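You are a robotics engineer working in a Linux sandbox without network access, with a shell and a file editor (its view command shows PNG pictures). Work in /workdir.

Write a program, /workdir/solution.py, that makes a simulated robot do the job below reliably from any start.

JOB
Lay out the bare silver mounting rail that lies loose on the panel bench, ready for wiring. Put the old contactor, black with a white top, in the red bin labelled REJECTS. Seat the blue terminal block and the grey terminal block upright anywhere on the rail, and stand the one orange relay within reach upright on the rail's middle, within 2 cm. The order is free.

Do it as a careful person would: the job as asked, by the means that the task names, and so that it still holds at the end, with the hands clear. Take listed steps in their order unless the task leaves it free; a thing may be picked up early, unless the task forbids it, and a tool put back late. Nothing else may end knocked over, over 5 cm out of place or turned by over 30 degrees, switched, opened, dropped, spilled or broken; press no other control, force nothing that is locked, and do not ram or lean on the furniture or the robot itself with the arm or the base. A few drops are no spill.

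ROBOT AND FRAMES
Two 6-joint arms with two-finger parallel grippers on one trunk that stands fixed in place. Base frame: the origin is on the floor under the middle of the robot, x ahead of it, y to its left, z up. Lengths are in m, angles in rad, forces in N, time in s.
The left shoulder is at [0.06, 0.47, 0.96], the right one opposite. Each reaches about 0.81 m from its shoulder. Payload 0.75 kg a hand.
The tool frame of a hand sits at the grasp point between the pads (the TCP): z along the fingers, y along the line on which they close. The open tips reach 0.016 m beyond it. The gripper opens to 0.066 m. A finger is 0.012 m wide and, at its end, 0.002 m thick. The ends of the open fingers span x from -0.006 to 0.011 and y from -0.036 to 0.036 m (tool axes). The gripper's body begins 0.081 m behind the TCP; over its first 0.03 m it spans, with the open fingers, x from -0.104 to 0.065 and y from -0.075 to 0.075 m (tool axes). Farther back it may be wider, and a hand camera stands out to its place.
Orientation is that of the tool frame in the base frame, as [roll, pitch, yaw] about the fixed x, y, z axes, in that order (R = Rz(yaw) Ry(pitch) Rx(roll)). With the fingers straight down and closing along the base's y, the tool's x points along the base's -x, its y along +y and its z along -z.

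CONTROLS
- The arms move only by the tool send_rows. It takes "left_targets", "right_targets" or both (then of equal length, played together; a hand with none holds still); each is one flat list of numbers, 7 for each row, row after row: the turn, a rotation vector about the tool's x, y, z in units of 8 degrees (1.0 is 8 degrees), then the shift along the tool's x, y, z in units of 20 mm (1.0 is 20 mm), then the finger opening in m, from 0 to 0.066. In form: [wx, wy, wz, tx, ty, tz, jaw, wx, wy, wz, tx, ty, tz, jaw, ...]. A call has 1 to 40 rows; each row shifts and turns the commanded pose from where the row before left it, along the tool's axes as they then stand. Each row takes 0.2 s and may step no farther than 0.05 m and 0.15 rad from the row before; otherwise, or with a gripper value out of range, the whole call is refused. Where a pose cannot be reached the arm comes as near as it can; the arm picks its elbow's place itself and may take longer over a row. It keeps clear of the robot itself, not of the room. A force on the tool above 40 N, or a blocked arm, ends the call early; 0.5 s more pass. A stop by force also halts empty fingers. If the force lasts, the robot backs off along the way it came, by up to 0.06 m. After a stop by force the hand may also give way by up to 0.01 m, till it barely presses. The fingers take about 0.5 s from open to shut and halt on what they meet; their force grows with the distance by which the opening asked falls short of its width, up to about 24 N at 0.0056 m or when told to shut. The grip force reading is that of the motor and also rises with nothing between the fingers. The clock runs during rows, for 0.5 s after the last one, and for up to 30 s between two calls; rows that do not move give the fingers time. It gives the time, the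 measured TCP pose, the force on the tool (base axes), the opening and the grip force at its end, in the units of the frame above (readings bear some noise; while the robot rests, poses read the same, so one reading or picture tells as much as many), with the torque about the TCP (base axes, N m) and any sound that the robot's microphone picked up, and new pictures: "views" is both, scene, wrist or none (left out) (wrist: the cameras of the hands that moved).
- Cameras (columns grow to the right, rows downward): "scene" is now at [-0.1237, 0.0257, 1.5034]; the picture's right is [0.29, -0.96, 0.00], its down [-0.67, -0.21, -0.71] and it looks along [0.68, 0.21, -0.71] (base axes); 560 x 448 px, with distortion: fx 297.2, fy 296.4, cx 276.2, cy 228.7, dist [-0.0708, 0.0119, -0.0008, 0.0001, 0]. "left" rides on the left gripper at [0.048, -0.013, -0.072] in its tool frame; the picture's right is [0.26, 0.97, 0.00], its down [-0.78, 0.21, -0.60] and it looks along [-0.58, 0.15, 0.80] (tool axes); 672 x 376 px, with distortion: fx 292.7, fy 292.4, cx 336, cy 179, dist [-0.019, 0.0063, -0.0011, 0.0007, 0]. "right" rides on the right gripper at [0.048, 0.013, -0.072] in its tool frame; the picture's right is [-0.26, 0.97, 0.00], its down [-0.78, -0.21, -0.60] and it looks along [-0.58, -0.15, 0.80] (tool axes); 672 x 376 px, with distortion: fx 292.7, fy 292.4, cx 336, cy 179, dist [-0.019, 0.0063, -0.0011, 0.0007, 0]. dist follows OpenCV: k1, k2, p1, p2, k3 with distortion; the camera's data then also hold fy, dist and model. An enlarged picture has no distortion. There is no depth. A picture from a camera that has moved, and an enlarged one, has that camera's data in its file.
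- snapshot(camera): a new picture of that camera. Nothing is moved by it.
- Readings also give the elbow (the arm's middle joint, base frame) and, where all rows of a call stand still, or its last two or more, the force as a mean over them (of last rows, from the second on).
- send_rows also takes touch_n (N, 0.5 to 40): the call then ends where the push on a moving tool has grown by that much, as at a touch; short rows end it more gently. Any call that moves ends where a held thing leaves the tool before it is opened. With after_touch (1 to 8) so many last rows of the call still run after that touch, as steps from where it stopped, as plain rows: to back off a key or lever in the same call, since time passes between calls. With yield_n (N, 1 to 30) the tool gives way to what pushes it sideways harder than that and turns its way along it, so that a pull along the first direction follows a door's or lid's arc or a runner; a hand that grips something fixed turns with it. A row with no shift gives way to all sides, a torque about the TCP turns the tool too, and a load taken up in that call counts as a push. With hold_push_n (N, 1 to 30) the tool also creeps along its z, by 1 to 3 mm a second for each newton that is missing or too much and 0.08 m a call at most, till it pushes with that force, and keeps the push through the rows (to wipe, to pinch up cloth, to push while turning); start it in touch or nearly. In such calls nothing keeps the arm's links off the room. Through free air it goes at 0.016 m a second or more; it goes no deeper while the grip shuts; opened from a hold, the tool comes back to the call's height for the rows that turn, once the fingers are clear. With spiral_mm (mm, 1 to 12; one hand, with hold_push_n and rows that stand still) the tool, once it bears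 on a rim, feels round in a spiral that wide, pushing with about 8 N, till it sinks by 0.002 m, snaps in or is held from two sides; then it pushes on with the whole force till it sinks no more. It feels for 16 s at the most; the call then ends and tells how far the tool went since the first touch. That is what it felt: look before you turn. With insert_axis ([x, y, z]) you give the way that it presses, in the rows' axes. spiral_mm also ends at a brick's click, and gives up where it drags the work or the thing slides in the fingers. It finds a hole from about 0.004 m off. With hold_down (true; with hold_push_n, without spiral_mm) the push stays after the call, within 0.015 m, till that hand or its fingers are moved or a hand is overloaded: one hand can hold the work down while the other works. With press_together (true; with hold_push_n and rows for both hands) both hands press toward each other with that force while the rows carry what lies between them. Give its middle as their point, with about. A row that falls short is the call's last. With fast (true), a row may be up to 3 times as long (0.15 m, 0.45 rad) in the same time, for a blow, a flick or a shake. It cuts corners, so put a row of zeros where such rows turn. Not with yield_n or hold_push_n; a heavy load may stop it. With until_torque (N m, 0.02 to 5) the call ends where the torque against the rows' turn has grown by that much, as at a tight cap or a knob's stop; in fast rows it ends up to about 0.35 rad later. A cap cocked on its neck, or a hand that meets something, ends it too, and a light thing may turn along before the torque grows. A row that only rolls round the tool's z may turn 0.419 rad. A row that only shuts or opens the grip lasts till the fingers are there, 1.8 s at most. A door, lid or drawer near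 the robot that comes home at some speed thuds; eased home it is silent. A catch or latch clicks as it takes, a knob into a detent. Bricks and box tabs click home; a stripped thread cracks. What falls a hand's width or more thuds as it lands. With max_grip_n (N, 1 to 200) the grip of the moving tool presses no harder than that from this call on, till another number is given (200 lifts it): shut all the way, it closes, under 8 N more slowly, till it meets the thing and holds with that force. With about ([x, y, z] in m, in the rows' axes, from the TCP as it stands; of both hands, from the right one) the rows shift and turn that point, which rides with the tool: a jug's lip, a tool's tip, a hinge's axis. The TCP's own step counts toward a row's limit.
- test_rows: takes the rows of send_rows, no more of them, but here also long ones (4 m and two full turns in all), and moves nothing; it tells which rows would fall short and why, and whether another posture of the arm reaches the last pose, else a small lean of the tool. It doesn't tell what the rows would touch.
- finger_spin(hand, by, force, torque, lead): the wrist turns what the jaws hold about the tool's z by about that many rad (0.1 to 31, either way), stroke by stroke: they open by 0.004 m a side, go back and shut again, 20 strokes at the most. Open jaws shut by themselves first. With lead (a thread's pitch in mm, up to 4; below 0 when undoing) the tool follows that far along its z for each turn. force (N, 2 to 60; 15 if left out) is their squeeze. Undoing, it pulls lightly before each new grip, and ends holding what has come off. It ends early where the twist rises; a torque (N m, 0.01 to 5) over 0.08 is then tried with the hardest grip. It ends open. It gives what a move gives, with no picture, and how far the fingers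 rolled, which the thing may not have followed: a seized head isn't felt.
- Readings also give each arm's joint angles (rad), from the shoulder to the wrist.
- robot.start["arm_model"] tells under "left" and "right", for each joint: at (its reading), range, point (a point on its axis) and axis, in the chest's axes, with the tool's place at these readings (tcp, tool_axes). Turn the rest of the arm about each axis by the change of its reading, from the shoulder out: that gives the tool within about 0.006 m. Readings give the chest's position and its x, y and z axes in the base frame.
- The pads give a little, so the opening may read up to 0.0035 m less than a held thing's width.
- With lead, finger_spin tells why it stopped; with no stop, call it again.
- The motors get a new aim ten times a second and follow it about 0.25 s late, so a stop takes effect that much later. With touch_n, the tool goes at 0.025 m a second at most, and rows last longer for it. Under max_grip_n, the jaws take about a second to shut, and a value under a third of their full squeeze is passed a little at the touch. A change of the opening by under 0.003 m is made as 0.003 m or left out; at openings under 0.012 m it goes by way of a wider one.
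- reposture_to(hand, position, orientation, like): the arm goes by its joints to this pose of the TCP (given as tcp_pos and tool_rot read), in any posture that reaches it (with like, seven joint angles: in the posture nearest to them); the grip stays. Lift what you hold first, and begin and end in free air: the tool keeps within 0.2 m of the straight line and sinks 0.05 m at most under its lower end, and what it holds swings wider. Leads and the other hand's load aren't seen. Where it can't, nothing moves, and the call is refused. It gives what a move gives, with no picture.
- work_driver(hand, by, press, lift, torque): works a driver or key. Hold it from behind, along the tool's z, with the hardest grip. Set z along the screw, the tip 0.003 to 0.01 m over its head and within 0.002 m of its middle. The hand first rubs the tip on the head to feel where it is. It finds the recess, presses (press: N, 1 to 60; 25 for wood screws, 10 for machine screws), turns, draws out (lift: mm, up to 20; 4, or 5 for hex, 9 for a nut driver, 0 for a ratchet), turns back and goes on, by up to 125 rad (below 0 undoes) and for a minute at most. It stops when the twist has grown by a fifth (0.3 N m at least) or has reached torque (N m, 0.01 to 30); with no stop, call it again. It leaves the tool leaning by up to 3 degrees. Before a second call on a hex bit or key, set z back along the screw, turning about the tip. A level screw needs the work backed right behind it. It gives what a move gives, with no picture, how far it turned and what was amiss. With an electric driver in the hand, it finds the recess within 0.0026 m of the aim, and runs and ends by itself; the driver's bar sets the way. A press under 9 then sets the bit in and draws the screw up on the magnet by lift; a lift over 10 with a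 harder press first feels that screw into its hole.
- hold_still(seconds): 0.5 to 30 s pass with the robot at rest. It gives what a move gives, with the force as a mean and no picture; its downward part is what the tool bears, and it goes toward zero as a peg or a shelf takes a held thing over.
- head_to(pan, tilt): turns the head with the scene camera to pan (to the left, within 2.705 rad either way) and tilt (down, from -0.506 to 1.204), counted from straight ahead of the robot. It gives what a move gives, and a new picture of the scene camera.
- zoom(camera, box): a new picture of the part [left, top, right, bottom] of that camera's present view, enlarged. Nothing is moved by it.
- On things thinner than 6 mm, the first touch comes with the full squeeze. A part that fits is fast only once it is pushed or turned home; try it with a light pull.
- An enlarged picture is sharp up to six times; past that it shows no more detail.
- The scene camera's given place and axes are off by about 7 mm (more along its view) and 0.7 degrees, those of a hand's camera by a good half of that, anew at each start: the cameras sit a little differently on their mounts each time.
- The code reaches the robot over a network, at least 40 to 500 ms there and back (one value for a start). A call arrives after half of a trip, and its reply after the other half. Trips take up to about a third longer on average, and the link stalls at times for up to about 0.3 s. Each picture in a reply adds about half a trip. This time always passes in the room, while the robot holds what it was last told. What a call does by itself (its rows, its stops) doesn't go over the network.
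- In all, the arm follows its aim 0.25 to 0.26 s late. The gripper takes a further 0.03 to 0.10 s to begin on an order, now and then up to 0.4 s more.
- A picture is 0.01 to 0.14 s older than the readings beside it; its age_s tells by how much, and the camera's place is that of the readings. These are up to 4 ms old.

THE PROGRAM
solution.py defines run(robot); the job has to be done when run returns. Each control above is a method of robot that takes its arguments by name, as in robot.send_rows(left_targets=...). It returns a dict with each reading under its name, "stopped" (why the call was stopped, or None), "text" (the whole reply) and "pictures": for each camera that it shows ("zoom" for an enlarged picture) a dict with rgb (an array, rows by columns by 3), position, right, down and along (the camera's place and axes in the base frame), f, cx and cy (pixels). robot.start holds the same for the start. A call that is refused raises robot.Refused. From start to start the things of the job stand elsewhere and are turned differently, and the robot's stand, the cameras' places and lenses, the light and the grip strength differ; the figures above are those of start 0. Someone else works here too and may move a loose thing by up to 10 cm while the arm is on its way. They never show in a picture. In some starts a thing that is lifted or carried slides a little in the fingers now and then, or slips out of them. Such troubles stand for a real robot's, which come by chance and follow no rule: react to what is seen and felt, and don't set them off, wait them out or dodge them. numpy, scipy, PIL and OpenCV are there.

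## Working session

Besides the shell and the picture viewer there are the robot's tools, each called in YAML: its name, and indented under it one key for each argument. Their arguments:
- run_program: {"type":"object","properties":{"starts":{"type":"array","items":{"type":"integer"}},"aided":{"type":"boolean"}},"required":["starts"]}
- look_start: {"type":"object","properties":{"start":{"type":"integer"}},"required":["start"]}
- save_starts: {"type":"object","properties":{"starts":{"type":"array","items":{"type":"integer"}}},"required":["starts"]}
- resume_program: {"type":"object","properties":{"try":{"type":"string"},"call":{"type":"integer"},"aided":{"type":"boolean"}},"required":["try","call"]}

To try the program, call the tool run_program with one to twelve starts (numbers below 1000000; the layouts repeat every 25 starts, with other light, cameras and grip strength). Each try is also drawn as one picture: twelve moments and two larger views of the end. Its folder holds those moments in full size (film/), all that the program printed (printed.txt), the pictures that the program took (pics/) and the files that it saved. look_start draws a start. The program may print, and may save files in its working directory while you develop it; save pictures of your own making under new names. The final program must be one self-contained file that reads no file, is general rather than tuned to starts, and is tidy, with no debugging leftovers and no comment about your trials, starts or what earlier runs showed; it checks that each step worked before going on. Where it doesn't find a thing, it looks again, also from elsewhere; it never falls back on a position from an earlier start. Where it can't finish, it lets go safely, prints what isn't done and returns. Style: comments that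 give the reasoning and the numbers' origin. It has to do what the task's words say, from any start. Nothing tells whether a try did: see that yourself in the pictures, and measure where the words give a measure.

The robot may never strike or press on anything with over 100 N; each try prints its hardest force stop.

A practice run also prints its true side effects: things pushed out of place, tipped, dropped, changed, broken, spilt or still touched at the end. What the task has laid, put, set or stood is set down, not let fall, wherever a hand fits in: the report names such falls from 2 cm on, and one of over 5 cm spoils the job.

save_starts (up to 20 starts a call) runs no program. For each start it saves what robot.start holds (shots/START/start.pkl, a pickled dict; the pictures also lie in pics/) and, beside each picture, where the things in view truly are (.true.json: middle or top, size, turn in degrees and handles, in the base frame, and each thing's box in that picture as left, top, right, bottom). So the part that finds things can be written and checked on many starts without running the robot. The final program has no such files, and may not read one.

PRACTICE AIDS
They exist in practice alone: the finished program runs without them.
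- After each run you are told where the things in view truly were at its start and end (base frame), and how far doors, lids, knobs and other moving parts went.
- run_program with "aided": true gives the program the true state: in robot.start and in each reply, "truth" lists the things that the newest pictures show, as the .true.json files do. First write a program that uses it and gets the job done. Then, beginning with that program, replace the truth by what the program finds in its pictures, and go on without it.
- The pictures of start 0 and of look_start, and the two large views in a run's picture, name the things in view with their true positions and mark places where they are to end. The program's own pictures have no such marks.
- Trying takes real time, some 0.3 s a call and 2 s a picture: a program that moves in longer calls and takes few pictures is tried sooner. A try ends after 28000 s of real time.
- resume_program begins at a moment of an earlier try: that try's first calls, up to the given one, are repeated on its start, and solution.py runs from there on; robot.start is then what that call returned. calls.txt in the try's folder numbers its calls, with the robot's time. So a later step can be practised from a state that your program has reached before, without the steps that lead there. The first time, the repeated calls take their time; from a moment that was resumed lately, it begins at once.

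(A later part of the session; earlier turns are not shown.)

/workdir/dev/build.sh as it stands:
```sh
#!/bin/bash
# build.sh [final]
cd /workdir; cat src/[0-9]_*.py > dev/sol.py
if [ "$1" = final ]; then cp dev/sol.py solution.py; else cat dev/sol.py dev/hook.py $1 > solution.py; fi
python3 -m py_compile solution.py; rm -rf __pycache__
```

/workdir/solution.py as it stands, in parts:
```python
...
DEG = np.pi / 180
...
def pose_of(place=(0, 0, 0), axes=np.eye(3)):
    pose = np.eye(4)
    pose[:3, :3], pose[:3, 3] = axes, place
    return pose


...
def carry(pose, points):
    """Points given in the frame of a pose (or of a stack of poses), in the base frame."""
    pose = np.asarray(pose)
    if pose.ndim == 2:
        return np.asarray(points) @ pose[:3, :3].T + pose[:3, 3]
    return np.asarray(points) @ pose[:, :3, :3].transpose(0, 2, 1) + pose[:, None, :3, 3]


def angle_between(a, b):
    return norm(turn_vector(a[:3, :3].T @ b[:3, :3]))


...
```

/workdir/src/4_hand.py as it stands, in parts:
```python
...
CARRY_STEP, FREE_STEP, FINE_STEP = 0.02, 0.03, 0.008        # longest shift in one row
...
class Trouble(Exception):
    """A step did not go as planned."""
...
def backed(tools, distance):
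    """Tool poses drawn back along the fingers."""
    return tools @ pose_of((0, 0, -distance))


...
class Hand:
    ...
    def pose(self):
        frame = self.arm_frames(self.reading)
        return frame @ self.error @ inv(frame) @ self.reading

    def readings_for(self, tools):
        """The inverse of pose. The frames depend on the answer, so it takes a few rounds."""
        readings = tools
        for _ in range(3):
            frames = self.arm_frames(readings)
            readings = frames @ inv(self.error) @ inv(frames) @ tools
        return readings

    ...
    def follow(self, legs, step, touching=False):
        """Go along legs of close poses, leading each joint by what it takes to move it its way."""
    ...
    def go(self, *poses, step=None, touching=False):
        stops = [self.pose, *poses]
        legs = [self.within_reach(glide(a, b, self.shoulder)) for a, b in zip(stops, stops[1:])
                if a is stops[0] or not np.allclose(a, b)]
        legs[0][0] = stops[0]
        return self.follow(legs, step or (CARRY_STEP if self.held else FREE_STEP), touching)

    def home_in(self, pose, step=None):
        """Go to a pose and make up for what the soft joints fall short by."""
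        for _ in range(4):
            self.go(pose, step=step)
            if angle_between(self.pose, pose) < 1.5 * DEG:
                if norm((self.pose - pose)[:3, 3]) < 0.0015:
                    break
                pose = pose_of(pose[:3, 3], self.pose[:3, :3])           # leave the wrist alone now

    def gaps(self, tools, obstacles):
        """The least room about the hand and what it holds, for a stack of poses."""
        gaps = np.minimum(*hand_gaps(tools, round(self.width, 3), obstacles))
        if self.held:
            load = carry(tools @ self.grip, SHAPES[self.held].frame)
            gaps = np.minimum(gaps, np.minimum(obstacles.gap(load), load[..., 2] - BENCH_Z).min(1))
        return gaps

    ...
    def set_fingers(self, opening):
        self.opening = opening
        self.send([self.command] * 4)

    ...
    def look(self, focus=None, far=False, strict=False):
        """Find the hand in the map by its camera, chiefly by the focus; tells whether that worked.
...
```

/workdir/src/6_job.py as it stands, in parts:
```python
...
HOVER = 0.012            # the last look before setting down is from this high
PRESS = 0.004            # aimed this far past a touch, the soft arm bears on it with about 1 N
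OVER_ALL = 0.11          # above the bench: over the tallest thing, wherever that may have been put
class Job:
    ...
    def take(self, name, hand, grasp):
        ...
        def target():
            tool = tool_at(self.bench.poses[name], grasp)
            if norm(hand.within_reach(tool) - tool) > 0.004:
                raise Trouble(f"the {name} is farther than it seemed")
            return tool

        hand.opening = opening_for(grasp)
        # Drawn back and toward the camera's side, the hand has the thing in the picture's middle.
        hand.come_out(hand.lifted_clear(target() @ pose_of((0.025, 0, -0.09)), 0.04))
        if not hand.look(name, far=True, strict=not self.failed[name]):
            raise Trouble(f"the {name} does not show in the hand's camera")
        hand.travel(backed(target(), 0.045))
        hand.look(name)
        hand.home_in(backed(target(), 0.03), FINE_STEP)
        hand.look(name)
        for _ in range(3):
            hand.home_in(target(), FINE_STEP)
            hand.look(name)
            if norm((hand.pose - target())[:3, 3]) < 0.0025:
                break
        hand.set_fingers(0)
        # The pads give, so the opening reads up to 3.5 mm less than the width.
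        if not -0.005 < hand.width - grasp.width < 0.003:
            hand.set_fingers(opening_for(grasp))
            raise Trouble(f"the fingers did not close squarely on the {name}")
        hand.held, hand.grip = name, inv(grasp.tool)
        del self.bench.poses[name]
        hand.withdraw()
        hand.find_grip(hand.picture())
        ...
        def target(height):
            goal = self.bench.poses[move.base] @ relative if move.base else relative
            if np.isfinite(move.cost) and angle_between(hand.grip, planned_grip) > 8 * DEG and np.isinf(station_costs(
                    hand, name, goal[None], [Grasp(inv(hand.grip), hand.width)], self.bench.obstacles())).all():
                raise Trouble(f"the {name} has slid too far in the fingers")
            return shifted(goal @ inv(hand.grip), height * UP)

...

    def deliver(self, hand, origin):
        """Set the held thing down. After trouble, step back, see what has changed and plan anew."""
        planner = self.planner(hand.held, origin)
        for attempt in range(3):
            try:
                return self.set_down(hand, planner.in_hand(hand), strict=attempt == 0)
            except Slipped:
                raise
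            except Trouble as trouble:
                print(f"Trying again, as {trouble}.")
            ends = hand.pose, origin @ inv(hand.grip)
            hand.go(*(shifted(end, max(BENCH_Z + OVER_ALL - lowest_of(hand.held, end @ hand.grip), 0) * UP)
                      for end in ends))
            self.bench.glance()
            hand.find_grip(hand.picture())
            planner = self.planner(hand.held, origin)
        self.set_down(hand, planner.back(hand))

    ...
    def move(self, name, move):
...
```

```bash
cd /workdir; cat runs/011_start*/printed.txt; sed -e 's/F \[[^]]*\]//' runs/011_start23/dev.txt | cut -c1-200 | sed -n '5,125p'
```

```text
survey1 bin 1.00 627,115,0 y47 l0 | blue 1.00 257,-16,0 y115 l0 | cont 0.98 393,-21,0 y105 l0 | rela 0.92 563,-177,0 y95 l0 | rail 0.99 472,30,0 y143 l0 | grey 0.90 420,-112,-0 y100 l0  6s
MOVE contactor left cost 5.0 w41 gc1 skew 0 tilt 37 reach 0.497 -> bin [612.  129.1]
    go 756mm miss [-3.3 -0.6 13.5] 1.4deg   t=38 lead [-4 14  5] sh [-20  14] 
  look2 contactor far  dp [11.   2.  -0.6] dr [-1.2  1.6  2. ] bin0.90/143 cont0.89/138 rela0.87/45 rail1.00/117 fing1.00/124
    go 57mm miss [ 1.  -1.5  2.3] 0.5deg   t=41 lead [ -1  14 -12] sh [-20  14] 
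  look3 contactor   dp [ 0.5 -0.2 -0.1] dr [-0.   0.2 -0.2] cont0.87/182 rela0.89/46 rail0.99/184 fing0.95/124
    go 16mm miss [ 0.4  1.8 -1.3] 0.4deg   t=44 lead [ -2  15 -16] sh [-20  15] 
    go 2mm miss [ 0.2 -1.   0.6] 0.2deg   t=46 lead [ -1  14 -14] sh [-20  14] 
  look4 contactor   dp [ 0.5 -1.1  0.7] dr [ 0.2 -0.1 -0.1] cont0.82/209 rela0.95/40 rail0.99/132 fing0.94/124
    go 30mm miss [1.  1.  0.5] 0.5deg   t=49 lead [-7 12 -8] sh [-20  12] 
    go 2mm miss [ 0.4 -0.8 -0.1] 0.1deg   t=50 lead [-6 10 -4] sh [-20  12] 
  look5 contactor   dp [0.4 0.3 0.5] dr [0.  0.  0.1] cont0.73/264 rela0.73/15 rail0.97/115 fing0.92/111
  fingers 0 -> 41.5
    go 29mm miss [ -0.9  -0.8 -13. ] 1.2deg   t=55 lead [  3 -42  -8] sh [-42  12] 
    go 13mm miss [1.5 0.4 3.3] 0.4deg   t=57 lead [ -1 -39  -5] sh [-39  12] 
 SET cost 2.7 bin [611.4 128.4]
    go 261mm miss [ 0.7 -0.2 -8.8] 1.2deg   t=66 lead [-3 -5 13] sh [-39  -5] 
  look6 bin far  dp [ 3.1 -5.5 -1.7] dr [-0.3  0.1 -0.4] bin0.98/145 rela0.99/74 fing0.94/59 held0.85/265 dgrip [-0.5  0.1 -0.1] [-0.1 -0.6 -0. ] low 42.2 lean 1.0
    go 17mm miss [ -1.8  -1.3 -10.3] 0.9deg   t=70 lead [  1 -51   6] sh [-51  -5] 
  look7 bin   dp [-1.  -1.   0.8] dr [ 0.2 -0.4  0.1] bin0.98/94 rela1.00/40 fing0.97/60 held0.85/261 dgrip [-0.4  0.6  0.7] [-0.6 -0.2 -0.1] low 16.5 lean 0.9
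    go 5mm miss [-1.5  0.4 -1.3] 0.3deg   t=74 lead [ 2 -3 -1] sh [-51  -3] 
    go 2mm miss [-0.6  0.7 -1.5] 0.2deg   t=75 lead [  2   2 -23] sh [-51   2] 
    go 2mm miss [ 0.7 -0.3  2.4] 0.3deg   t=77 lead [  1   3 -19] sh [-51   3] 
    go 3mm miss [-0.6  0.6 -2.4] 0.7deg   t=78 lead [ 0 -3  6] sh [-51   3] 
  look8 bin   dp [-0.4  0.3 -0.9] dr [0. 0. 0.] bin0.97/81 rela1.00/34 fing0.99/61 held0.85/261 dgrip [-0.1  0.1  0.1] [-0.1 -0.1 -0.1] low 11.4 lean 0.5
    go 4mm miss [2.4 0.6 5.2] 0.5deg   t=82 lead [ -2 -51  -3] sh [-51   3] 
    go 6mm miss [ 0.7 -1.4  2. ] 0.6deg   t=83 lead [ -7 -50   8] sh [-50   3] 
    go 3mm miss [-0.4  1.5  0.3] 0.4deg   t=85 lead [  1 -48   6] sh [-48   3] 
    go 2mm miss [-0.7 -2.4 -0.9] 0.5deg   t=87 lead [ -4   4 -10] sh [-48   4] 
  look9 bin   dp [0.  0.1 0.2] dr [0.1 0.4 0.1] bin0.99/88 rela1.00/36 fing0.97/61 held0.86/261 dgrip [-0.1  0.   0. ] [-0.1 -0.1 -0. ] low 14.0 lean 0.7
    go 3mm miss [-0.4  0.5 -3.9] 0.5deg   t=90 lead [  1  -1 -12] sh [-48  -1] 
    go 4mm miss [ 0.1  0.3 -1. ] 0.1deg   t=91 lead [  1   0 -17] sh [-48  -1] 
  look10 bin   dp [0.3 0.2 0.1] dr [ 0.   0.3 -0. ] bin0.98/87 rela1.00/40 fing0.98/61 held0.83/261 dgrip [ 0.1 -0.  -0. ] [0.  0.1 0. ] low 13.7 lean 0.7
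    go 15mm miss [2.  0.6 5. ] 0.7deg   t=95 lead [-1  2 15] sh [-48  -1] 
  look11 bin   dp [-0.1  0.1 -0.3] dr [-0.2 -0.3 -0.1] bin0.97/54 rela1.00/32 fing0.97/60 held0.83/261 dgrip [-0.1  0.2  0.1] [-0.2 -0.1 -0. ] low 2.8 lean 1.1
  fingers 66 -> 65.5
    go 53mm miss [-0.1 -0.2  9.7] 1.2deg   t=102 lead [  0 -33   7] sh [-33  -1] 
    go 755mm miss [-3.2  3.1 -3.6] 1.3deg   t=112 lead [-17 -13 -16] sh [-33 -13] 
survey12 bin 1.00 626,115,-0 y47 l0 | blue 0.96 257,-16,0 y115 l0 | rela 0.92 563,-177,-0 y95 l0 | rail 0.99 472,30,0 y143 l0 | grey 1.00 419,-111,-0 y100 l0 | cont 0.95 613,133,3 y135 l0 DONE  1s
MOVE relay right cost 2.4 w35 gc0 skew 0 tilt 30 reach 0.505 -> rail [472.2  29.9]
    go 680mm miss [-3.3  1.3  9.3] 1.4deg   t=123 lead [ 5 10  7] sh [-20  10] 
  look13 relay far  dp [7.1 6.5 2.5] dr [ 0.4 -1.1  1.3] bin1.00/115 rela0.94/105 fing0.99/106
    go 56mm miss [0.8 5.6 3.4] 0.7deg   t=127 lead [-3  7 -5] sh [-20   7] 
  look14 relay   dp [-0.1  0.1  0.3] dr [0.  0.2 0. ] bin1.00/62 rela0.88/147 fing1.00/106
    go 19mm miss [-0.4 -0.5  1.3] 0.2deg   t=130 lead [-1 10  7] sh [-20  10] 
  look15 relay   dp [-0.4  0.1 -0.2] dr [-0.2  0.1 -0.1] bin1.00/28 rela0.95/154 fing1.00/106
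    go 31mm miss [ 0.4 -0.5 -2.2] 0.4deg   t=133 lead [ 0  6 -6] sh [-20   6] 
    go 2mm miss [ 0.9 -0.3 -1.7] 0.4deg   t=135 lead [  2 -25  -4] sh [-25   6] 
    go 2mm miss [ 0.7  0.9 -1.1] 0.2deg   t=136 lead [  4 -28  -3] sh [-28   6] 
    go 2mm miss [-1.2 -0.7 -2.9] 0.5deg   t=138 lead [  2 -31   4] sh [-31   6] 
  look16 relay   dp [-0.4  0.   0.1] dr [-0.3  0.2 -0.1] rela0.95/199 fing1.00/106
    go 3mm miss [-1.4  0.2 -1.8] 0.5deg   t=140 lead [ -2 -34   5] sh [-34   6] 
    go 2mm miss [0.8 0.3 2.3] 0.4deg   t=142 lead [  1 -32   0] sh [-34   6] 
    go 2mm miss [1.3 0.8 2.6] 0.4deg   t=143 lead [  1 -30   9] sh [-34   6] 
    go 3mm miss [-0.   0.3 -0. ] 0.1deg   t=144 lead [  1 -31  11] sh [-34   6] 
  look17 relay   dp [-0.4 -0.2  0.4] dr [0. 0. 0.] rela0.87/198 fing1.00/106
  fingers 0 -> 35.0
    go 29mm miss [-0.6 -1.7 -5.6] 0.8deg   t=149 lead [  4 -42  -2] sh [-42   6] 
 SET cost 1.5 rail [472.2  29.9]
    go 217mm miss [-0.8  0.8 -0.7] 0.3deg   t=154 lead [ 1  8 -9] sh [-42   8] 
  look18 rail far  dp [ 3.9 -1.6 -2.2] dr [ 0.4 -1.4 -0.6] bin1.00/68 rail0.99/150 cont0.85/22 fing1.00/53 held0.87/202 dgrip [-0.3 -0.  -0.3] [ 0.2 -1.   0.1] low 48.0 lean 2.7
    go 29mm miss [-0.1  0.7 -1.5] 0.3deg   t=158 lead [-1  6 -9] sh [-42   6] 
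  look19 rail   dp [0.3 0.1 0.2] dr [-0.2  0.1 -0.1] bin0.96/86 rail0.98/164 cont0.90/32 fing1.00/53 held0.86/202 dgrip [ 0. -0.  0.] [0.  0.1 0.1] low 30.1 lean 0.3
    go 11mm miss [-1.7 -0.5 -1.4] 0.6deg   t=162 lead [-1  3 15] sh [-42   6] 
    go 2mm miss [0.6 2.5 0.3] 0.6deg   t=164 lead [-2  3 -5] sh [-42   3] 
    go 3mm miss [-1.2 -1.3 -4.6] 0.8deg   t=166 lead [ -2 -48  15] sh [-48   3] 
    go 5mm miss [1.6 1.5 1.9] 0.5deg   t=168 lead [-1  0  3] sh [-48   0] 
  look20 rail   dp [0.3 0.1 0.1] dr [-0.  -0.1 -0.1] bin0.91/70 rail0.96/178 cont0.90/30 fing1.00/53 held0.86/202 dgrip [ 0.2  0.  -0.1] [ 0.   0.4 -0. ] low 21.2 lean 0.7
    go 3mm miss [ 0.2 -0.9  0.6] 0.4deg   t=172 lead [  1 -50  21] sh [-50   0] 
  look21 rail   dp [-0.4 -0.2  0.6] dr [ 0.  0. -0.] bin0.90/56 rail0.95/184 cont0.89/30 fing1.00/55 held0.87/202 dgrip [-0.  0.  0.] [-0. -0. -0.] low 20.5 lean 0.4
    go 17mm miss [2.2 0.9 4.3] 1.1deg   t=176 lead [ 3  8 15] sh [-50   0] 
  look22 rail   dp [-0.7  0.   0.1] dr [-0.3 -0.  -0.1] bin0.99/77 rail0.73/207 cont0.96/29 fing1.00/55 held0.87/201 dgrip [ 1.9  0.4 -1.4] [-0.6  4.2 -0. ] low 7.0 lean 3.4
  fingers 59 -> 59.0
    go 53mm miss [-2.4 -3.2  0.1] 0.6deg   t=183 lead [ -1 -37   2] sh [-37   0] 
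    go 848mm miss [-3.   1.9 -9.1] 1.8deg   t=194 lead [  9  -2 -28] sh [-37  -2] 
survey23 bin 1.00 627,115,0 y47 l0 | blue 1.00 257,-16,0 y115 l0 | rail 0.99 472,30,-0 y143 l0 | grey 0.95 420,-111,-0 y100 l0 | cont 0.91 613,133,3 y135 l0 DONE | rela 0.89 474,30,8 y140 l0 DONE  1s
MOVE grey block right cost 2.5 w16 gc0 skew 0 tilt 30 reach 0.465 -> rail [527.9 -12.5]
    go 659mm miss [2.2 3.1 7. ] 1.3deg   t=206 lead [5 8 5] sh [-37   8] 
  look24 grey block far  dp [-1.5 -0.9 -4.1] dr [-0.3 -0.1 -0.3] bin0.98/54 rail0.97/49 grey1.00/65 rela0.92/66 fing0.99/100
    go 52mm miss [2.5 1.2 5.1] 1.2deg   t=210 lead [ 2 14 -9] sh [-37  14] 
  look25 grey block   dp [ 1.   0.1 -0.2] dr [-0.   0.   0.1] bin1.00/45 rail0.99/70 grey1.00/79 rela1.00/46 fing1.00/100
    go 20mm miss [-1.   0.4 -2. ] 0.6deg   t=213 lead [1 7 9] sh [-37   7] 
    go 2mm miss [0.8 2.6 0.4] 0.6deg   t=215 lead [-1  6 -9] sh [-37   7] 
    go 3mm miss [-0.4  0.9  1.8] 0.2deg   t=217 lead [ -4 -36  15] sh [-36   7] 
    go 2mm miss [-2.4 -1.2 -2. ] 0.1deg   t=219 lead [-4 12  0] sh [-36  12] 
  look26 grey block   dp [ 0.3  0.2 -0.6] dr [-0.1  0.  -0. ] rail0.99/62 grey1.00/101 rela0.95/43 fing0.98/100
    go 28mm miss [ 0.  -1.1  0.1] 0.6deg   t=222 lead [ 5  9 -5] sh [-36   9] 
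  look27 grey block   dp [-0.3  1.   0.6] dr [-0.2 -0.3  0.1] rail0.97/62 grey0.98/127 rela0.96/49 fing0.99/100
  fingers 0 -> 14.7
    go 29mm miss [ 1.  -1.1  0.5] 0.3deg   t=228 lead [ -1 -33  -8] sh [-33   9] 
 SET cost 1.6 rail [416.4  72.6]
    go 170mm miss [-1.9  1.1  2.6] 0.5deg   t=235 lead [ 3  9 12] sh [-33   9] 
  look28 rail far  dp [ 0.4 -0.3  2.1] dr [0.8 0.6 0.7] bin0.95/74 rail0.98/144 rela0.94/136 fing1.00/37 held0.90/98 dgrip [ 0.4 -0.  -0.5] [ 0.4 -0.1 -0.1] low 55.4 lean 0.8
    go 36mm miss [1.  2.2 1.6] 0.5deg   t=240 lead [-2  2  9] sh [-33   2] 
  look29 rail   dp [ 0.7 -0.4  0.4] dr [ 0.  0. -0.] bin0.97/65 rail0.99/112 rela0.85/188 fing1.00/36 held0.78/98 dgrip [-0.6 -0.   0.5] [-0.2 -0.2  0.1] low 33.1 lean 0.7
    go 14mm miss [-0.   0.1  1. ] 0.3deg   t=242 lead [3 4 9] sh [-33   4] 
  look30 rail   dp [-0.5 -0.   0.4] dr [-0.1  0.1  0.1] bin0.70/49 rail0.98/130 rela0.89/166 fing0.97/36 held0.80/98 dgrip [ 0.2 -0.  -0.1] [ 0.1 -0.   0.1] low 20.8 lean 0.2
    go 17mm miss [-0.3  0.9  7.6] 0.3deg   t=246 lead [ 2 13 17] sh [-33   4] 
  look31 rail   dp [-0.1  0.   0.2] dr [-0.1  0.  -0. ] bin0.79/51 rail0.94/133 rela0.82/161 fing1.00/39 held0.83/100 dgrip [ 1.2 -0.   2.2] [-0.1  0.3 -0. ] low 8.7 lean 0.0
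  fingers 39 -> 38.7
    go 53mm miss [ 1.6  2.4 -0.9] 0.6deg   t=253 lead [  2 -40  16] sh [-40   4] 
    go 877mm miss [ -2.7  -0.8 -11.9] 2.0deg   t=264 lead [ 15  -6 -21] sh [-40  -6] 
survey32 bin 1.00 626,115,-0 y47 l0 | blue 1.00 257,-16,0 y115 l0 | rail 0.99 472,30,-0 y143 l0 | cont 0.95 613,133,3 y135 l0 DONE | rela 0.93 474,30,7 y141 l0 DONE | grey 0.92 417,75,8 y53 l0 DONE  1
MOVE blue block right cost 2.9 w16 gc0 skew 0 tilt 30 reach 0.442 -> rail [527.6 -12.3]
    go 720mm miss [-4.4  3.7 10. ] 0.9deg   t=276 lead [ 0 15  9] sh [-40  15] 
  look33 blue block far  dp [ 2.1 -0.1 -4.8] dr [-0.6 -0.7 -0.5] blue0.94/65 rail0.95/83 rela0.96/36 grey0.90/49 fing0.91/99
    go 51mm miss [2.5 2.6 3.1] 0.9deg   t=281 lead [-1 16 -8] sh [-40  16] 
  look34 blue block   dp [ 1.2 -0.1 -0.7] dr [0.2 0.  0.1] blue0.91/80 rail0.98/41 grey0.95/68 fing0.96/99
    go 17mm miss [-0.2 -0.7 -0.5] 0.3deg   t=284 lead [ 0 16  8] sh [-40  16] 
  look35 blue block   dp [ 0.   0.3 -0.5] dr [-0.   0.1  0.1] blue0.92/102 rail1.00/27 grey0.91/30 fing0.99/99
    go 29mm miss [ 1.3 -0.1 -0.2] 0.3deg   t=287 lead [ 4 11 -1] sh [-40  11] 
  look36 blue block   dp [ 0.  -0.1  0.3] dr [-0.   0.   0.1] blue1.00/125 rail1.00/27 fing0.97/99
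  fingers 0 -> 14.7
    go 29mm miss [-0.8  1.5  3.4] 0.8deg   t=292 lead [ -4 -33  -3] sh [-33  11] 
 SET cost 1.9 rail [527.8 -12.2]
    go 252mm miss [-1.6 -2.6 -2. ] 0.8deg   t=300 lead [-2 15 -3] sh [-33  15] 
  look37 rail far  dp [-4.3  1.7  2.8] dr [ 0.6 -0.3 -0.3] bin0.94/35 rail1.00/68 rela0.98/130 grey0.85/39 fing1.00/36 held0.96/95 dgrip [ 0.2  0.  -0.1] [-0.   0.4  0.1] low 51.5 lean 0.7
    go 35mm miss [-2.3 -1.  -4.8] 1.0deg   t=304 lead [ 4 10 -4] sh [-33  10] 
  look38 rail   dp [0.1 0.1 0.2] dr [0.  0.1 0.1] bin1.00/15 rail0.96/85 rela0.93/106 grey1.00/26 fing1.00/36 held0.99/97 dgrip [-0.3  0.   0.1] [-0.1 -0.6 -0.1] low 26.7 lean 0.6
    go 8mm miss [0.9 1.8 2.4] 0.5deg   t=307 lead [4 7 8] sh [-33   7] 
    go 3mm miss [-0.7  1.2 -3.7] 0.3deg   t=308 lead [  0 -38   7] sh [-38   7] 
```

```bash
cd /workdir; for d in runs/011_*; do stat -c '%y %n' $d/solution.py $d/v001_survey.jpg $d/rows.pkl $d/film.png | cut -c12-19,36-; done; python3 - <<'E'
s=open('src/4_hand.py').read()
a=s.index('    def home_in'); b=s.index('    def gaps(self')
s=s[:a]+'''    def is_at(self, pose, slack):
        """Whether the hand is within slack (along the base's x, y, z) and 2 degrees of a pose."""
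        return norm((self.pose - pose)[:3, 3] / slack) < 1 and angle_between(self.pose, pose) < 2 * DEG

    def home_in(self, pose, slack):
        """Go to a pose and make up for what the soft joints miss it by: 2 mm a move, at best."""
        for _ in range(4):
            if self.is_at(pose, slack):
                break
            # Once the wrist is right, it is left alone.
            right = angle_between(self.pose, pose) < 1.5 * DEG
            self.go(pose_of(pose[:3, 3], self.pose[:3, :3]) if right else pose, step=FINE_STEP)

'''+s[b:]
open('src/4_hand.py','w').write(s)
s=open('src/6_job.py').read()
a=s.index('        hand.look(name)\n        hand.home_in(backed(target(), 0.03)'); b=s.index('        hand.set_fingers(0)')
s=s[:a]+'''        hand.look(name)
        hand.home_in(backed(target(), 0.03), 0.003)
        hand.look(name)
        for _ in range(3):
            hand.home_in(target(), 0.0025)
            hand.look(name)
            if hand.is_at(target(), 0.0035):
                break
'''+s[b:]
a=s.index('        for _ in range(3):\n            hand.home_in(target(HOVER)'); b=s.index('    def deliver')
s=s[:a]+'''        # The relay is no wider than the rail, so 5 mm aside it would miss one of the flanges.
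        aside = 0.003 if name == "relay" and move.base else 0.006
        slack = np.array([aside, aside, 0.006])
        for _ in range(4):
            hand.home_in(target(HOVER), 0.75 * slack)
            hand.look(move.base)
            if hand.is_at(target(HOVER), slack):
                self.lower(hand, target, move.base)
                if not move.base or abs(carry(inv(self.bench.poses[move.base]), (hand.pose @ hand.grip)[:3, 3])[1]
                                        - relative[1, 3]) < aside:
                    return
        raise Trouble(f"the {name} could not be lined up")

    def lower(self, hand, target, base):
        """Lower the held thing till it bears; target(height) is the tool's pose that much above.

        The joints' friction drowns so light a touch in the force reading. So the thing is down when
        the camera shows no gap, or when the hand twice fails to follow.
        """
        halts, gap = 0, HOVER
        for _ in range(10):
            aim = target(min(gap, 0) - PRESS * (1 + halts))
            hand.go(aim, step=0.004, touching=True)
            halts = halts + 1 if (hand.pose - aim)[2, 3] > PRESS * (0.7 + halts) else 0
            seen = hand.look(base)
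            gap = (hand.pose - target(0))[2, 3]
            if (seen and base and gap < 0.002) or halts == 2:
                break
        if base and gap > 0.006:
            raise Trouble(f"the {hand.held} does not go down")

'''+s[b:]
s=s.replace("PRESS = 0.004 ","PRESS = 0.003 ")
open('src/6_job.py','w').write(s)
E
cd dev; ./build.sh; cat > rep.py <<'E'
import sys,glob,re
for d in sorted(glob.glob(f'/workdir/runs/{sys.argv[1]}_*'),key=lambda d:int(d.split('start')[1])):
    L=open(d+'/dev.txt').read().split('\n'); o=[]
    for l in L:
        if l.startswith('MOVE'):
            m=re.match(r'MOVE (\w+).* (left|right) cost (\S+) w(\d+) gc(\S+) skew (\S+) tilt (\S+) reach (\S+) -> (\w+)',l); o.append(f'{m[1][:4]}/{m[2][0]} c{float(m[3]):.0f} t{m[7]}'+(f' w56' if m[4]=='56' else '')+(f' s{m[6]}' if m[6] not in('0','-0') else '')+('>spot' if m[9]=='None' else ''))
        elif 'TROUBLE' in l: o.append('['+l.strip()[8:60]+']')
        elif 'Error' in l: o.append(l)
        elif 'UNSEEN' in l: o.append('unseen')
        elif 'SHORT' in l: o.append('short')
        elif 'MISSING' in l: o.append('MISSING')
    last=[l for l in L if l.startswith('survey')][-1:] or ['']
    print(d.split('start')[1],'L',int(d.split('start')[1])%25,'done',last[0].count('DONE'),'|',', '.join(o))
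E
python3 rep.py 011
```

```text
21:55:16 runs/011_start12/solution.py
21:55:55 runs/011_start12/v001_survey.jpg
22:05:32 runs/011_start12/rows.pkl
00:00:00 runs/011_start12/film.png
21:55:15 runs/011_start23/solution.py
21:56:00 runs/011_start23/v001_survey.jpg
22:08:22 runs/011_start23/rows.pkl
00:00:00 runs/011_start23/film.png
21:55:16 runs/011_start5/solution.py
21:56:01 runs/011_start5/v001_survey.jpg
22:07:25 runs/011_start5/rows.pkl
00:00:00 runs/011_start5/film.png
5 L 5 done 4 | cont/l c3 t15, rela/r c2 t23, grey/r c13 t38 w56, blue/l c2 t23
12 L 12 done 4 | cont/l c2 t0, rela/l c1 t8, grey/l c1 t0, blue/l c1 t-8
23 L 23 done 4 | cont/l c5 t37, rela/r c2 t30, grey/r c2 t30, blue/r c3 t30
```

run_program:
  starts: [107,111,114,115,116,119,120,121,37]

```text
start 107: the program ran to its end; ended at 559 s after 210 calls; force stops 5, the hardest at 40 N; side effects: contactor was let fall 5 cm into its place; picture: runs/012_start107/film.png
truly, at the start (base frame, m): contactor middle [0.426, -0.112, 0.9], turned 79.0 degrees; terminal block middle [0.474, 0.125, 0.882], turned 113.0 degrees; mounting rail middle [0.37, -0.013, 0.864], turned 36.0 degrees; terminal block middle [0.574, 0.011, 0.882], turned -90.0 degrees; relay middle [0.629, -0.076, 0.887], turned -63.0 degrees
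truly, at the end (base frame, m): contactor middle [0.678, 0.225, 0.903], turned 159.0 degrees; terminal block middle [0.315, -0.057, 0.889], turned 126.0 degrees; mounting rail middle [0.37, -0.014, 0.864], turned 37.0 degrees; terminal block middle [0.428, 0.027, 0.889], turned -54.0 degrees; relay middle [0.368, -0.011, 0.895], turned 34.0 degrees
truly, parts that move: top panel bench drawer slides from 0 (shut) to 540 (open) mm: 0 at the start, 0 to 0 on the way, 0 at the end; marker printer print button slides from 0 (shut) to 4 (open) mm: -0 at the start, -0 to -0 on the way, -0 at the end; marker printer power switch turns from 0 (shut) to 50 (open) degrees: -0 at the start, -0 to -0 on the way, -0 at the end; second panel bench drawer slides from 0 (shut) to 540 (open) mm: 0 at the start, 0 to 0 on the way, 0 at the end
Looking again, as the left arm stopped: stopped in row 7 (left hand): the force on the tool passed its limit at 40 N (the readings are from after the stop); the commanded pose is now the measured one.
Trying again, as the left arm stopped: stopped in row 11 (left hand): the force on the tool passed its limit at 40 N (the readings are from after the stop); the commanded pose is now the measured one.
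Looking again, as the left arm stopped: stopped in row 6 (left hand): the force on the tool passed its limit at 40 N (the readings are from after the stop); the commanded pose is now the measured one.
Looking again, as the contactor slipped out.
Trying again, as the left arm stopped: stopped in row 7 (left hand): the force on the tool passed its limit at 40 N (the readings are from after the stop); the commanded pose is now the measured one.
Looking again, as the left arm stopped: stopped in row 10 (left hand): the force on the tool passed its limit at 40 N (the readings are from after the stop); the commanded pose is now the measured one.

start 111: the program ran to its end; ended at 782 s after 315 calls; force stops 13, the hardest at 40 N; side effects: none; picture: runs/012_start111/film.png
truly, at the start (base frame, m): contactor middle [0.399, -0.082, 0.9], turned 9.0 degrees; rejects bin top [0.636, 0.279, 0.863], turned -34.0 degrees; terminal block middle [0.356, -0.002, 0.882], turned -138.0 degrees; mounting rail middle [0.339, 0.05, 0.864], turned 51.0 degrees; terminal block middle [0.608, -0.03, 0.882], turned 173.0 degrees; relay middle [0.583, -0.218, 0.887], turned 115.0 degrees
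truly, at the end (base frame, m): contactor middle [0.624, 0.262, 0.903], turned 41.0 degrees; rejects bin top [0.636, 0.279, 0.863], turned -34.0 degrees; terminal block middle [0.385, 0.104, 0.889], turned -39.0 degrees; mounting rail middle [0.34, 0.05, 0.864], turned 51.0 degrees; terminal block middle [0.291, -0.013, 0.889], turned 141.0 degrees; relay middle [0.336, 0.045, 0.895], turned 141.0 degrees
truly, parts that move: top panel bench drawer slides from 0 (shut) to 540 (open) mm: 0 at the start, 0 to 0 on the way, 0 at the end; marker printer print button slides from 0 (shut) to 4 (open) mm: -0 at the start, -0 to -0 on the way, -0 at the end; marker printer power switch turns from 0 (shut) to 50 (open) degrees: -0 at the start, -0 to -0 on the way, -0 at the end; second panel bench drawer slides from 0 (shut) to 540 (open) mm: 0 at the start, 0 to 0 on the way, 0 at the end
): the force on the tool passed its limit at 40 N (the readings are from after the stop); the commanded pose is now the measured one.
Looking again, as the contactor is not where it was.
Looking again, as the left arm stopped: stopped in row 7 (left hand): the force on the tool passed its limit at 40 N (the readings are from after the stop); the commanded pose is now the measured one.
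Looking again, as the left arm stopped: stopped in row 9 (left hand): the force on the tool passed its limit at 40 N (the readings are from after the stop); the commanded pose is now the measured one.
Looking again, as the left arm stopped: stopped in row 5 (left hand): the force on the tool passed its limit at 40 N (the readings are from after the stop); the commanded pose is now the measured one.
Looking again, as the left arm stopped: stopped in row 3 (left hand): the force on the tool passed its limit at 40 N (the readings are from after the stop); the commanded pose is now the measured one.
Trying again, as the left arm stopped: stopped in row 15 (left hand): the force on the tool passed its limit at 40 N (the readings are from after the stop); the commanded pose is now the measured one.
Trying again, as the left arm stopped: stopped in row 11 (left hand): the force on the tool passed its limit at 40 N (the readings are from after the stop); the commanded pose is now the measured one.
Trying again, as the left arm stopped: stopped in row 9 (left hand): the force on the tool passed its limit at 40 N (the readings are from after the stop); the commanded pose is now the measured one.
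Looking again, as the left arm stopped: stopped in row 9 (left hand): the force on the tool passed its limit at 40 N (the readings are from after the stop); the commanded pose is now the measured one.
Looking again, as the contactor slipped out.
Trying again, as the left arm stopped: stopped in row 16 (left hand): the force on the tool passed its limit at 40 N (the readings are from after the stop); the commanded pose is now the measured one.
Trying again, as the left arm stopped: stopped in row 7 (left hand): the force on the tool passed its limit at 40 N (the readings are from after the stop); the commanded pose is now the measured one.
Looking again, as the left arm stopped: stopped in row 5 (left hand): the force on the tool passed its limit at 40 N (the readings are from after the stop); the commanded pose is now the measured one.
Looking again, as the contactor is farther than it seemed.

start 114: the program ran to its end; ended at 287 s after 113 calls; force stops 2, the hardest at 40 N; side effects: new contactor was dropped, not set down; contactor was let fall 10 cm into its place; picture: runs/012_start114/film.png
truly, at the start (base frame, m): contactor middle [0.353, -0.084, 0.9], turned 76.0 degrees; rejects bin top [0.671, 0.136, 0.863], turned 61.0 degrees; terminal block middle [0.388, 0.156, 0.882], turned -130.0 degrees; mounting rail middle [0.462, 0.012, 0.864], turned 128.0 degrees; terminal block middle [0.581, 0.017, 0.882], turned 28.0 degrees; relay middle [0.542, -0.119, 0.887], turned -115.0 degrees
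truly, at the end (base frame, m): contactor middle [0.627, 0.129, 0.903], turned 97.0 degrees; terminal block middle [0.506, -0.042, 0.889], turned -139.0 degrees; mounting rail middle [0.462, 0.012, 0.864], turned 128.0 degrees; terminal block middle [0.419, 0.067, 0.889], turned 38.0 degrees; relay middle [0.464, 0.013, 0.895], turned -142.0 degrees
truly, parts that move: top panel bench drawer slides from 0 (shut) to 540 (open) mm: 0 at the start, 0 to 0 on the way, 0 at the end; marker printer print button slides from 0 (shut) to 4 (open) mm: -0 at the start, -0 to -0 on the way, -0 at the end; marker printer power switch turns from 0 (shut) to 50 (open) degrees: -0 at the start, -0 to -0 on the way, -0 at the end; second panel bench drawer slides from 0 (shut) to 540 (open) mm: 0 at the start, 0 to 0 on the way, 0 at the end
Trying again, as the left arm stopped: stopped in row 4 (left hand): the force on the tool passed its limit at 40 N (the readings are from after the stop); the commanded pose is now the measured one.
Looking again, as the left arm stopped: stopped in row 12 (left hand): the force on the tool passed its limit at 40 N (the readings are from after the stop); the commanded pose is now the measured one.

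start 115: the program ran to its end; ended at 502 s after 158 calls; force stops 1, the hardest at 40 N; side effects: new contactor is still touched; picture: runs/012_start115/film.png
truly, at the start (base frame, m): contactor middle [0.608, -0.075, 0.9], turned -107.0 degrees; terminal block middle [0.44, 0.147, 0.882], turned 116.0 degrees; mounting rail middle [0.453, 0.018, 0.864], turned 155.0 degrees; terminal block middle [0.641, 0.12, 0.882], turned 88.0 degrees; relay middle [0.553, -0.139, 0.887], turned -53.0 degrees
truly, at the end (base frame, m): contactor middle [-0.016, -0.013, 0.87], turned -32.0 degrees; terminal block middle [0.518, -0.009, 0.889], turned -114.0 degrees; mounting rail middle [0.453, 0.018, 0.864], turned 155.0 degrees; terminal block middle [0.392, 0.048, 0.889], turned 66.0 degrees; relay middle [0.453, 0.02, 0.895], turned -24.0 degrees
truly, parts that move: top panel bench drawer slides from 0 (shut) to 540 (open) mm: 0 at the start, 0 to 0 on the way, 0 at the end; marker printer print button slides from 0 (shut) to 4 (open) mm: -0 at the start, -0 to -0 on the way, -0 at the end; second panel bench drawer slides from 0 (shut) to 540 (open) mm: 0 at the start, 0 to 0 on the way, 0 at the end; marker printer power switch turns from 0 (shut) to 50 (open) degrees: -0 at the start, -0 to -0 on the way, -0 at the end
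Trying again, as the right arm stopped: stopped in row 5 (right hand): the force on the tool passed its limit at 40 N (the readings are from after the stop); the commanded pose is now the measured one.
Looking again, as the contactor slipped out.

start 116: the program crashed; ended at 381 s after 142 calls; force stops 4, the hardest at 40 N; side effects: block tipped; block on the floor; block was dropped, not set down; new contactor was dropped, not set down; contactor was let fall 9 cm into its place; picture: runs/012_start116/film.png
truly, at the start (base frame, m): contactor middle [0.467, -0.032, 0.9], turned -136.0 degrees; terminal block middle [0.455, 0.074, 0.882], turned -18.0 degrees; mounting rail middle [0.595, 0.131, 0.864], turned -47.0 degrees; terminal block middle [0.66, -0.035, 0.882], turned 154.0 degrees; relay middle [0.532, -0.162, 0.887], turned 23.0 degrees
truly, at the end (base frame, m): contactor middle [0.682, 0.207, 0.907], turned -100.0 degrees; terminal block middle [0.455, 0.074, 0.882], turned -18.0 degrees; mounting rail middle [0.595, 0.131, 0.864], turned -47.0 degrees; terminal block middle [0.88, -1.024, 0.008], turned -111.0 degrees; relay middle [0.596, 0.128, 0.895], turned 43.0 degrees
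truly, parts that move: top panel bench drawer slides from 0 (shut) to 540 (open) mm: 0 at the start, 0 to 0 on the way, 0 at the end; second panel bench drawer slides from 0 (shut) to 540 (open) mm: 0 at the start, 0 to 0 on the way, 0 at the end; marker printer print button slides from 0 (shut) to 4 (open) mm: -0 at the start, -0 to -0 on the way, -0 at the end; marker printer power switch turns from 0 (shut) to 50 (open) degrees: -0 at the start, -0 to -0 on the way, -0 at the end
d: stopped in row 11 (left hand): the force on the tool passed its limit at 40 N (the readings are from after the stop); the commanded pose is now the measured one.
Trying again, as the right arm stopped: stopped in row 15 (right hand): the force on the tool passed its limit at 40 N (the readings are from after the stop); the commanded pose is now the measured one.
Looking again, as the right arm stopped: stopped in row 7 (right hand): the arm was blocked (forearm on something outside); the commanded pose is now the measured one.
Traceback (most recent call last):
  File "solution.py", line 1650, in run
    try: _run(_Spy(robot))
         ~~~~^^^^^^^^^^^^^
  File "solution.py", line 1566, in run
    Job(robot).do()
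    ~~~~~~~~~~~~~^^
  File "solution.py", line 1562, in do
    self.move(name, move)
    ~~~~~~~~~^^^^^^^^^^^^
  File "solution.py", line 1586, in <lambda>
    setattr(cls, name, lambda self, *a, **k: f(old, self, *a, **k))
                                             ~^^^^^^^^^^^^^^^^^^^^
  File "solution.py", line 1631, in _
    return old(self, name, m)
  File "solution.py", line 1541, in move
    hand.withdraw()
    ~~~~~~~~~~~~~^^
  File "solution.py", line 1092, in withdraw
    self.go(shifted(backed(start, 0.01 if self.held else 0.035), 0.02 * UP), step=FINE_STEP)
    ~~~~~~~^^^^^^^^^^^^^^^^^^^^^^^^^^^^^^^^^^^^^^^^^^^^^^^^^^^^^^^^^^^^^^^^^^^^^^^^^^^^^^^^^
  File "solution.py", line 1044, in go
    return self.follow(legs, step or (CARRY_STEP if self.held else FREE_STEP), touching)
           ~~~~~~~~~~~^^^^^^^^^^^^^^^^^^^^^^^^^^^^^^^^^^^^^^^^^^^^^^^^^^^^^^^^^^^^^^^^^^
  File "solution.py", line 1586, in <lambda>
    setattr(cls, name, lambda self, *a, **k: f(old, self, *a, **k))
                                             ~^^^^^^^^^^^^^^^^^^^^
  File "solution.py", line 1612, in _
    r = old(self, legs, *a, **k); path = np.concatenate(legs)
  File "solution.py", line 1029, in follow
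    reply = self.send(commands)
  File "solution.py", line 1006, in send
    raise Trouble(f"the {self.side} arm stopped: {reply['stopped']}")
<run_path>.Trouble: the right arm stopped: stopped in row 4 (right hand): the force on the tool passed its limit at 40 N (the readings are from after the stop); the commanded pose is now the measured one

start 119: the program crashed; ended at 258 s after 99 calls; force stops 5, the hardest at 42 N; side effects: new contactor was dropped, not set down; contactor was let fall 7 cm into its place; picture: runs/012_start119/film.png
truly, at the start (base frame, m): contactor middle [0.523, -0.081, 0.9], turned -69.0 degrees; terminal block middle [0.357, -0.019, 0.882], turned -132.0 degrees; mounting rail middle [0.482, -0.01, 0.864], turned 36.0 degrees; terminal block middle [0.574, -0.01, 0.882], turned -163.0 degrees; relay middle [0.536, -0.202, 0.887], turned 178.0 degrees
truly, at the end (base frame, m): contactor middle [0.633, -0.1, 0.9], turned -59.0 degrees; terminal block middle [0.357, -0.019, 0.882], turned -132.0 degrees; mounting rail middle [0.487, 0.0, 0.864], turned 35.0 degrees; terminal block middle [0.574, -0.01, 0.882], turned -163.0 degrees; relay middle [0.536, -0.202, 0.887], turned 178.0 degrees; top panel bench drawer middle [0.649, -0.096, 0.69], slid to 0.0 (shut 0.0, open 0.54); cable gland middle [0.833, 0.013, 0.878], turned -135.0 degrees; picking bin middle [0.667, 0.183, 0.895], turned -1.0 degrees; rail breaker middle [0.877, -0.255, 0.915], turned -135.0 degrees; marker printer print button middle [0.943, -0.035, 0.918], slid to -0.0 (shut 0.0, open 0.004); marker printer power switch middle [0.991, 0.024, 0.91], turned to -0.0 degrees (shut 0.0, open 50.0); second panel bench drawer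 middle [0.649, -0.096, 0.517], slid to 0.0 (shut 0.0, open 0.54)
truly, parts that move: top panel bench drawer slides from 0 (shut) to 540 (open) mm: 0 at the start, 0 to 0 on the way, 0 at the end; marker printer print button slides from 0 (shut) to 4 (open) mm: -0 at the start, -0 to -0 on the way, -0 at the end; second panel bench drawer slides from 0 (shut) to 540 (open) mm: 0 at the start, 0 to 0 on the way, 0 at the end; marker printer power switch turns from 0 (shut) to 50 (open) degrees: -0 at the start, -0 to -0 on the way, -0 at the end
the commanded pose is now the measured one.
Looking again, as the left arm stopped: stopped in row 5 (left hand): the force on the tool passed its limit at 40 N (the readings are from after the stop); the commanded pose is now the measured one.
Trying again, as the left arm refused: row 14 steps farther than a row can; nothing moved.
Looking again, as the left arm stopped: stopped in row 6 (left hand): the force on the tool passed its limit at 40 N (the readings are from after the stop); the commanded pose is now the measured one.
Traceback (most recent call last):
  File "solution.py", line 1650, in run
    try: _run(_Spy(robot))
         ~~~~^^^^^^^^^^^^^
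  File "solution.py", line 1566, in run
    Job(robot).do()
    ~~~~~~~~~~~~~^^
  File "solution.py", line 1562, in do
    self.move(name, move)
    ~~~~~~~~~^^^^^^^^^^^^
  File "solution.py", line 1586, in <lambda>
    setattr(cls, name, lambda self, *a, **k: f(old, self, *a, **k))
                                             ~^^^^^^^^^^^^^^^^^^^^
  File "solution.py", line 1631, in _
    return old(self, name, m)
  File "solution.py", line 1541, in move
    hand.withdraw()
    ~~~~~~~~~~~~~^^
  File "solution.py", line 1092, in withdraw
    self.go(shifted(backed(start, 0.01 if self.held else 0.035), 0.02 * UP), step=FINE_STEP)
    ~~~~~~~^^^^^^^^^^^^^^^^^^^^^^^^^^^^^^^^^^^^^^^^^^^^^^^^^^^^^^^^^^^^^^^^^^^^^^^^^^^^^^^^^
  File "solution.py", line 1044, in go
    return self.follow(legs, step or (CARRY_STEP if self.held else FREE_STEP), touching)
           ~~~~~~~~~~~^^^^^^^^^^^^^^^^^^^^^^^^^^^^^^^^^^^^^^^^^^^^^^^^^^^^^^^^^^^^^^^^^^
  File "solution.py", line 1586, in <lambda>
    setattr(cls, name, lambda self, *a, **k: f(old, self, *a, **k))
                                             ~^^^^^^^^^^^^^^^^^^^^
  File "solution.py", line 1612, in _
    r = old(self, legs, *a, **k); path = np.concatenate(legs)
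  File "solution.py", line 1029, in follow
    reply = self.send(commands)
  File "solution.py", line 1006, in send
    raise Trouble(f"the {self.side} arm stopped: {reply['stopped']}")
<run_path>.Trouble: the left arm stopped: stopped in row 11 (left hand): the force on the tool passed its limit at 42 N (the readings are from after the stop); the commanded pose is now the measured one

start 120: the program ran to its end; ended at 659 s after 250 calls; force stops 3, the hardest at 40 N; side effects: new contactor was dropped, not set down; contactor was let fall 10 cm into its place; picture: runs/012_start120/film.png
truly, at the start (base frame, m): contactor middle [0.612, -0.177, 0.9], turned 147.0 degrees; terminal block middle [0.594, 0.082, 0.882], turned -32.0 degrees; mounting rail middle [0.511, -0.024, 0.864], turned -134.0 degrees; terminal block middle [0.637, 0.005, 0.882], turned -12.0 degrees; relay middle [0.535, -0.322, 0.887], turned -114.0 degrees
truly, at the end (base frame, m): contactor middle [0.66, 0.165, 0.903], turned 136.0 degrees; terminal block middle [0.563, 0.026, 0.889], turned -44.0 degrees; mounting rail middle [0.512, -0.023, 0.864], turned -134.0 degrees; terminal block middle [0.46, -0.069, 0.889], turned -45.0 degrees; relay middle [0.51, -0.025, 0.895], turned 136.0 degrees
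truly, parts that move: top panel bench drawer slides from 0 (shut) to 540 (open) mm: 0 at the start, 0 to 0 on the way, 0 at the end; marker printer print button slides from 0 (shut) to 4 (open) mm: -0 at the start, -0 to -0 on the way, -0 at the end; marker printer power switch turns from 0 (shut) to 50 (open) degrees: -0 at the start, -0 to -0 on the way, -0 at the end; second panel bench drawer slides from 0 (shut) to 540 (open) mm: 0 at the start, 0 to 0 on the way, 0 at the end
Trying again, as the left arm stopped: stopped in row 8 (left hand): the force on the tool passed its limit at 40 N (the readings are from after the stop); the commanded pose is now the measured one.
Looking again, as the left arm stopped: stopped in row 10 (left hand): the force on the tool passed its limit at 40 N (the readings are from after the stop); the commanded pose is now the measured one.
Trying again, as the rail is not where it was.
Looking again, as the relay slipped out.
Trying again, as the relay could not be lined up.
Trying again, as the left arm stopped: stopped in row 17 (left hand): the force on the tool passed its limit at 40 N (the readings are from after the stop); the commanded pose is now the measured one.

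start 121: the program crashed; ended at 150 s after 60 calls; force stops 1, the hardest at 40 N; side effects: none; picture: runs/012_start121/film.png
truly, at the start (base frame, m): contactor middle [0.468, 0.001, 0.9], turned 94.0 degrees; terminal block middle [0.358, 0.033, 0.882], turned -35.0 degrees; mounting rail middle [0.486, 0.165, 0.864], turned -28.0 degrees; terminal block middle [0.665, 0.062, 0.882], turned -43.0 degrees; relay middle [0.62, -0.134, 0.887], turned -76.0 degrees
truly, at the end (base frame, m): contactor middle [0.682, 0.338, 0.903], turned 143.0 degrees; terminal block middle [0.358, 0.033, 0.882], turned -35.0 degrees; mounting rail middle [0.486, 0.165, 0.864], turned -28.0 degrees; terminal block middle [0.665, 0.062, 0.882], turned -43.0 degrees; relay middle [0.485, 0.164, 0.895], turned -27.0 degrees; picking bin middle [0.692, 0.323, 0.895], turned 37.0 degrees; cable gland middle [0.85, 0.1, 0.878], turned -135.0 degrees
truly, parts that move: top panel bench drawer slides from 0 (shut) to 540 (open) mm: 0 at the start, 0 to 0 on the way, 0 at the end; marker printer power switch turns from 0 (shut) to 50 (open) degrees: -0 at the start, -0 to -0 on the way, -0 at the end; marker printer print button slides from 0 (shut) to 4 (open) mm: -0 at the start, -0 to -0 on the way, -0 at the end; second panel bench drawer slides from 0 (shut) to 540 (open) mm: 0 at the start, 0 to 0 on the way, 0 at the end
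Traceback (most recent call last):
  File "solution.py", line 1650, in run
    try: _run(_Spy(robot))
         ~~~~^^^^^^^^^^^^^
  File "solution.py", line 1566, in run
    Job(robot).do()
    ~~~~~~~~~~~~~^^
  File "solution.py", line 1562, in do
    self.move(name, move)
    ~~~~~~~~~^^^^^^^^^^^^
  File "solution.py", line 1586, in <lambda>
    setattr(cls, name, lambda self, *a, **k: f(old, self, *a, **k))
                                             ~^^^^^^^^^^^^^^^^^^^^
  File "solution.py", line 1631, in _
    return old(self, name, m)
  File "solution.py", line 1542, in move
    hand.park()
    ~~~~~~~~~^^
  File "solution.py", line 1110, in park
    self.go(shifted(start, max(1.08 - start[2, 3], 0) * UP), *by_gate, self.parking)
    ~~~~~~~^^^^^^^^^^^^^^^^^^^^^^^^^^^^^^^^^^^^^^^^^^^^^^^^^^^^^^^^^^^^^^^^^^^^^^^^^
  File "solution.py", line 1044, in go
    return self.follow(legs, step or (CARRY_STEP if self.held else FREE_STEP), touching)
           ~~~~~~~~~~~^^^^^^^^^^^^^^^^^^^^^^^^^^^^^^^^^^^^^^^^^^^^^^^^^^^^^^^^^^^^^^^^^^
  File "solution.py", line 1586, in <lambda>
    setattr(cls, name, lambda self, *a, **k: f(old, self, *a, **k))
                                             ~^^^^^^^^^^^^^^^^^^^^
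  File "solution.py", line 1612, in _
    r = old(self, legs, *a, **k); path = np.concatenate(legs)
  File "solution.py", line 1029, in follow
    reply = self.send(commands)
  File "solution.py", line 1006, in send
    raise Trouble(f"the {self.side} arm stopped: {reply['stopped']}")
<run_path>.Trouble: the right arm stopped: stopped in row 15 (right hand): the force on the tool passed its limit at 40 N (the readings are from after the stop); the commanded pose is now the measured one

start 37: the program ran to its end; ended at 280 s after 102 calls; force stops 0; side effects: none; picture: runs/012_start37/film.png
truly, at the start (base frame, m): contactor middle [0.52, 0.302, 0.9], turned 3.0 degrees; rejects bin top [0.347, 0.533, 0.863], turned -108.0 degrees; terminal block middle [0.317, 0.191, 0.882], turned -169.0 degrees; mounting rail middle [0.39, 0.272, 0.864], turned -90.0 degrees; terminal block middle [0.548, 0.414, 0.882], turned -40.0 degrees; relay middle [0.609, 0.322, 0.887], turned -102.0 degrees; picking bin middle [0.348, 0.532, 0.895], turned -108.0 degrees; cable gland middle [0.63, 0.572, 0.878], turned -90.0 degrees
truly, at the end (base frame, m): contactor middle [0.346, 0.533, 0.903], turned 102.0 degrees; terminal block middle [0.391, 0.2, 0.889], turned 180.0 degrees; mounting rail middle [0.39, 0.272, 0.864], turned -90.0 degrees; terminal block middle [0.391, 0.342, 0.889], turned 0.0 degrees; relay middle [0.391, 0.272, 0.895], turned -91.0 degrees; picking bin middle [0.348, 0.532, 0.895], turned -108.0 degrees; insulated screwdriver middle [0.55, 0.741, 0.874], turned -90.0 degrees
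truly, parts that move: top panel bench drawer slides from 0 (shut) to 540 (open) mm: 0 at the start, 0 to 0 on the way, 0 at the end; marker printer print button slides from 0 (shut) to 4 (open) mm: -0 at the start, -0 to -0 on the way, -0 at the end; marker printer power switch turns from 0 (shut) to 50 (open) degrees: -0 at the start, -0 to -0 on the way, -0 at the end; second panel bench drawer slides from 0 (shut) to 540 (open) mm: 0 at the start, 0 to 0 on the way, 0 at the end
```

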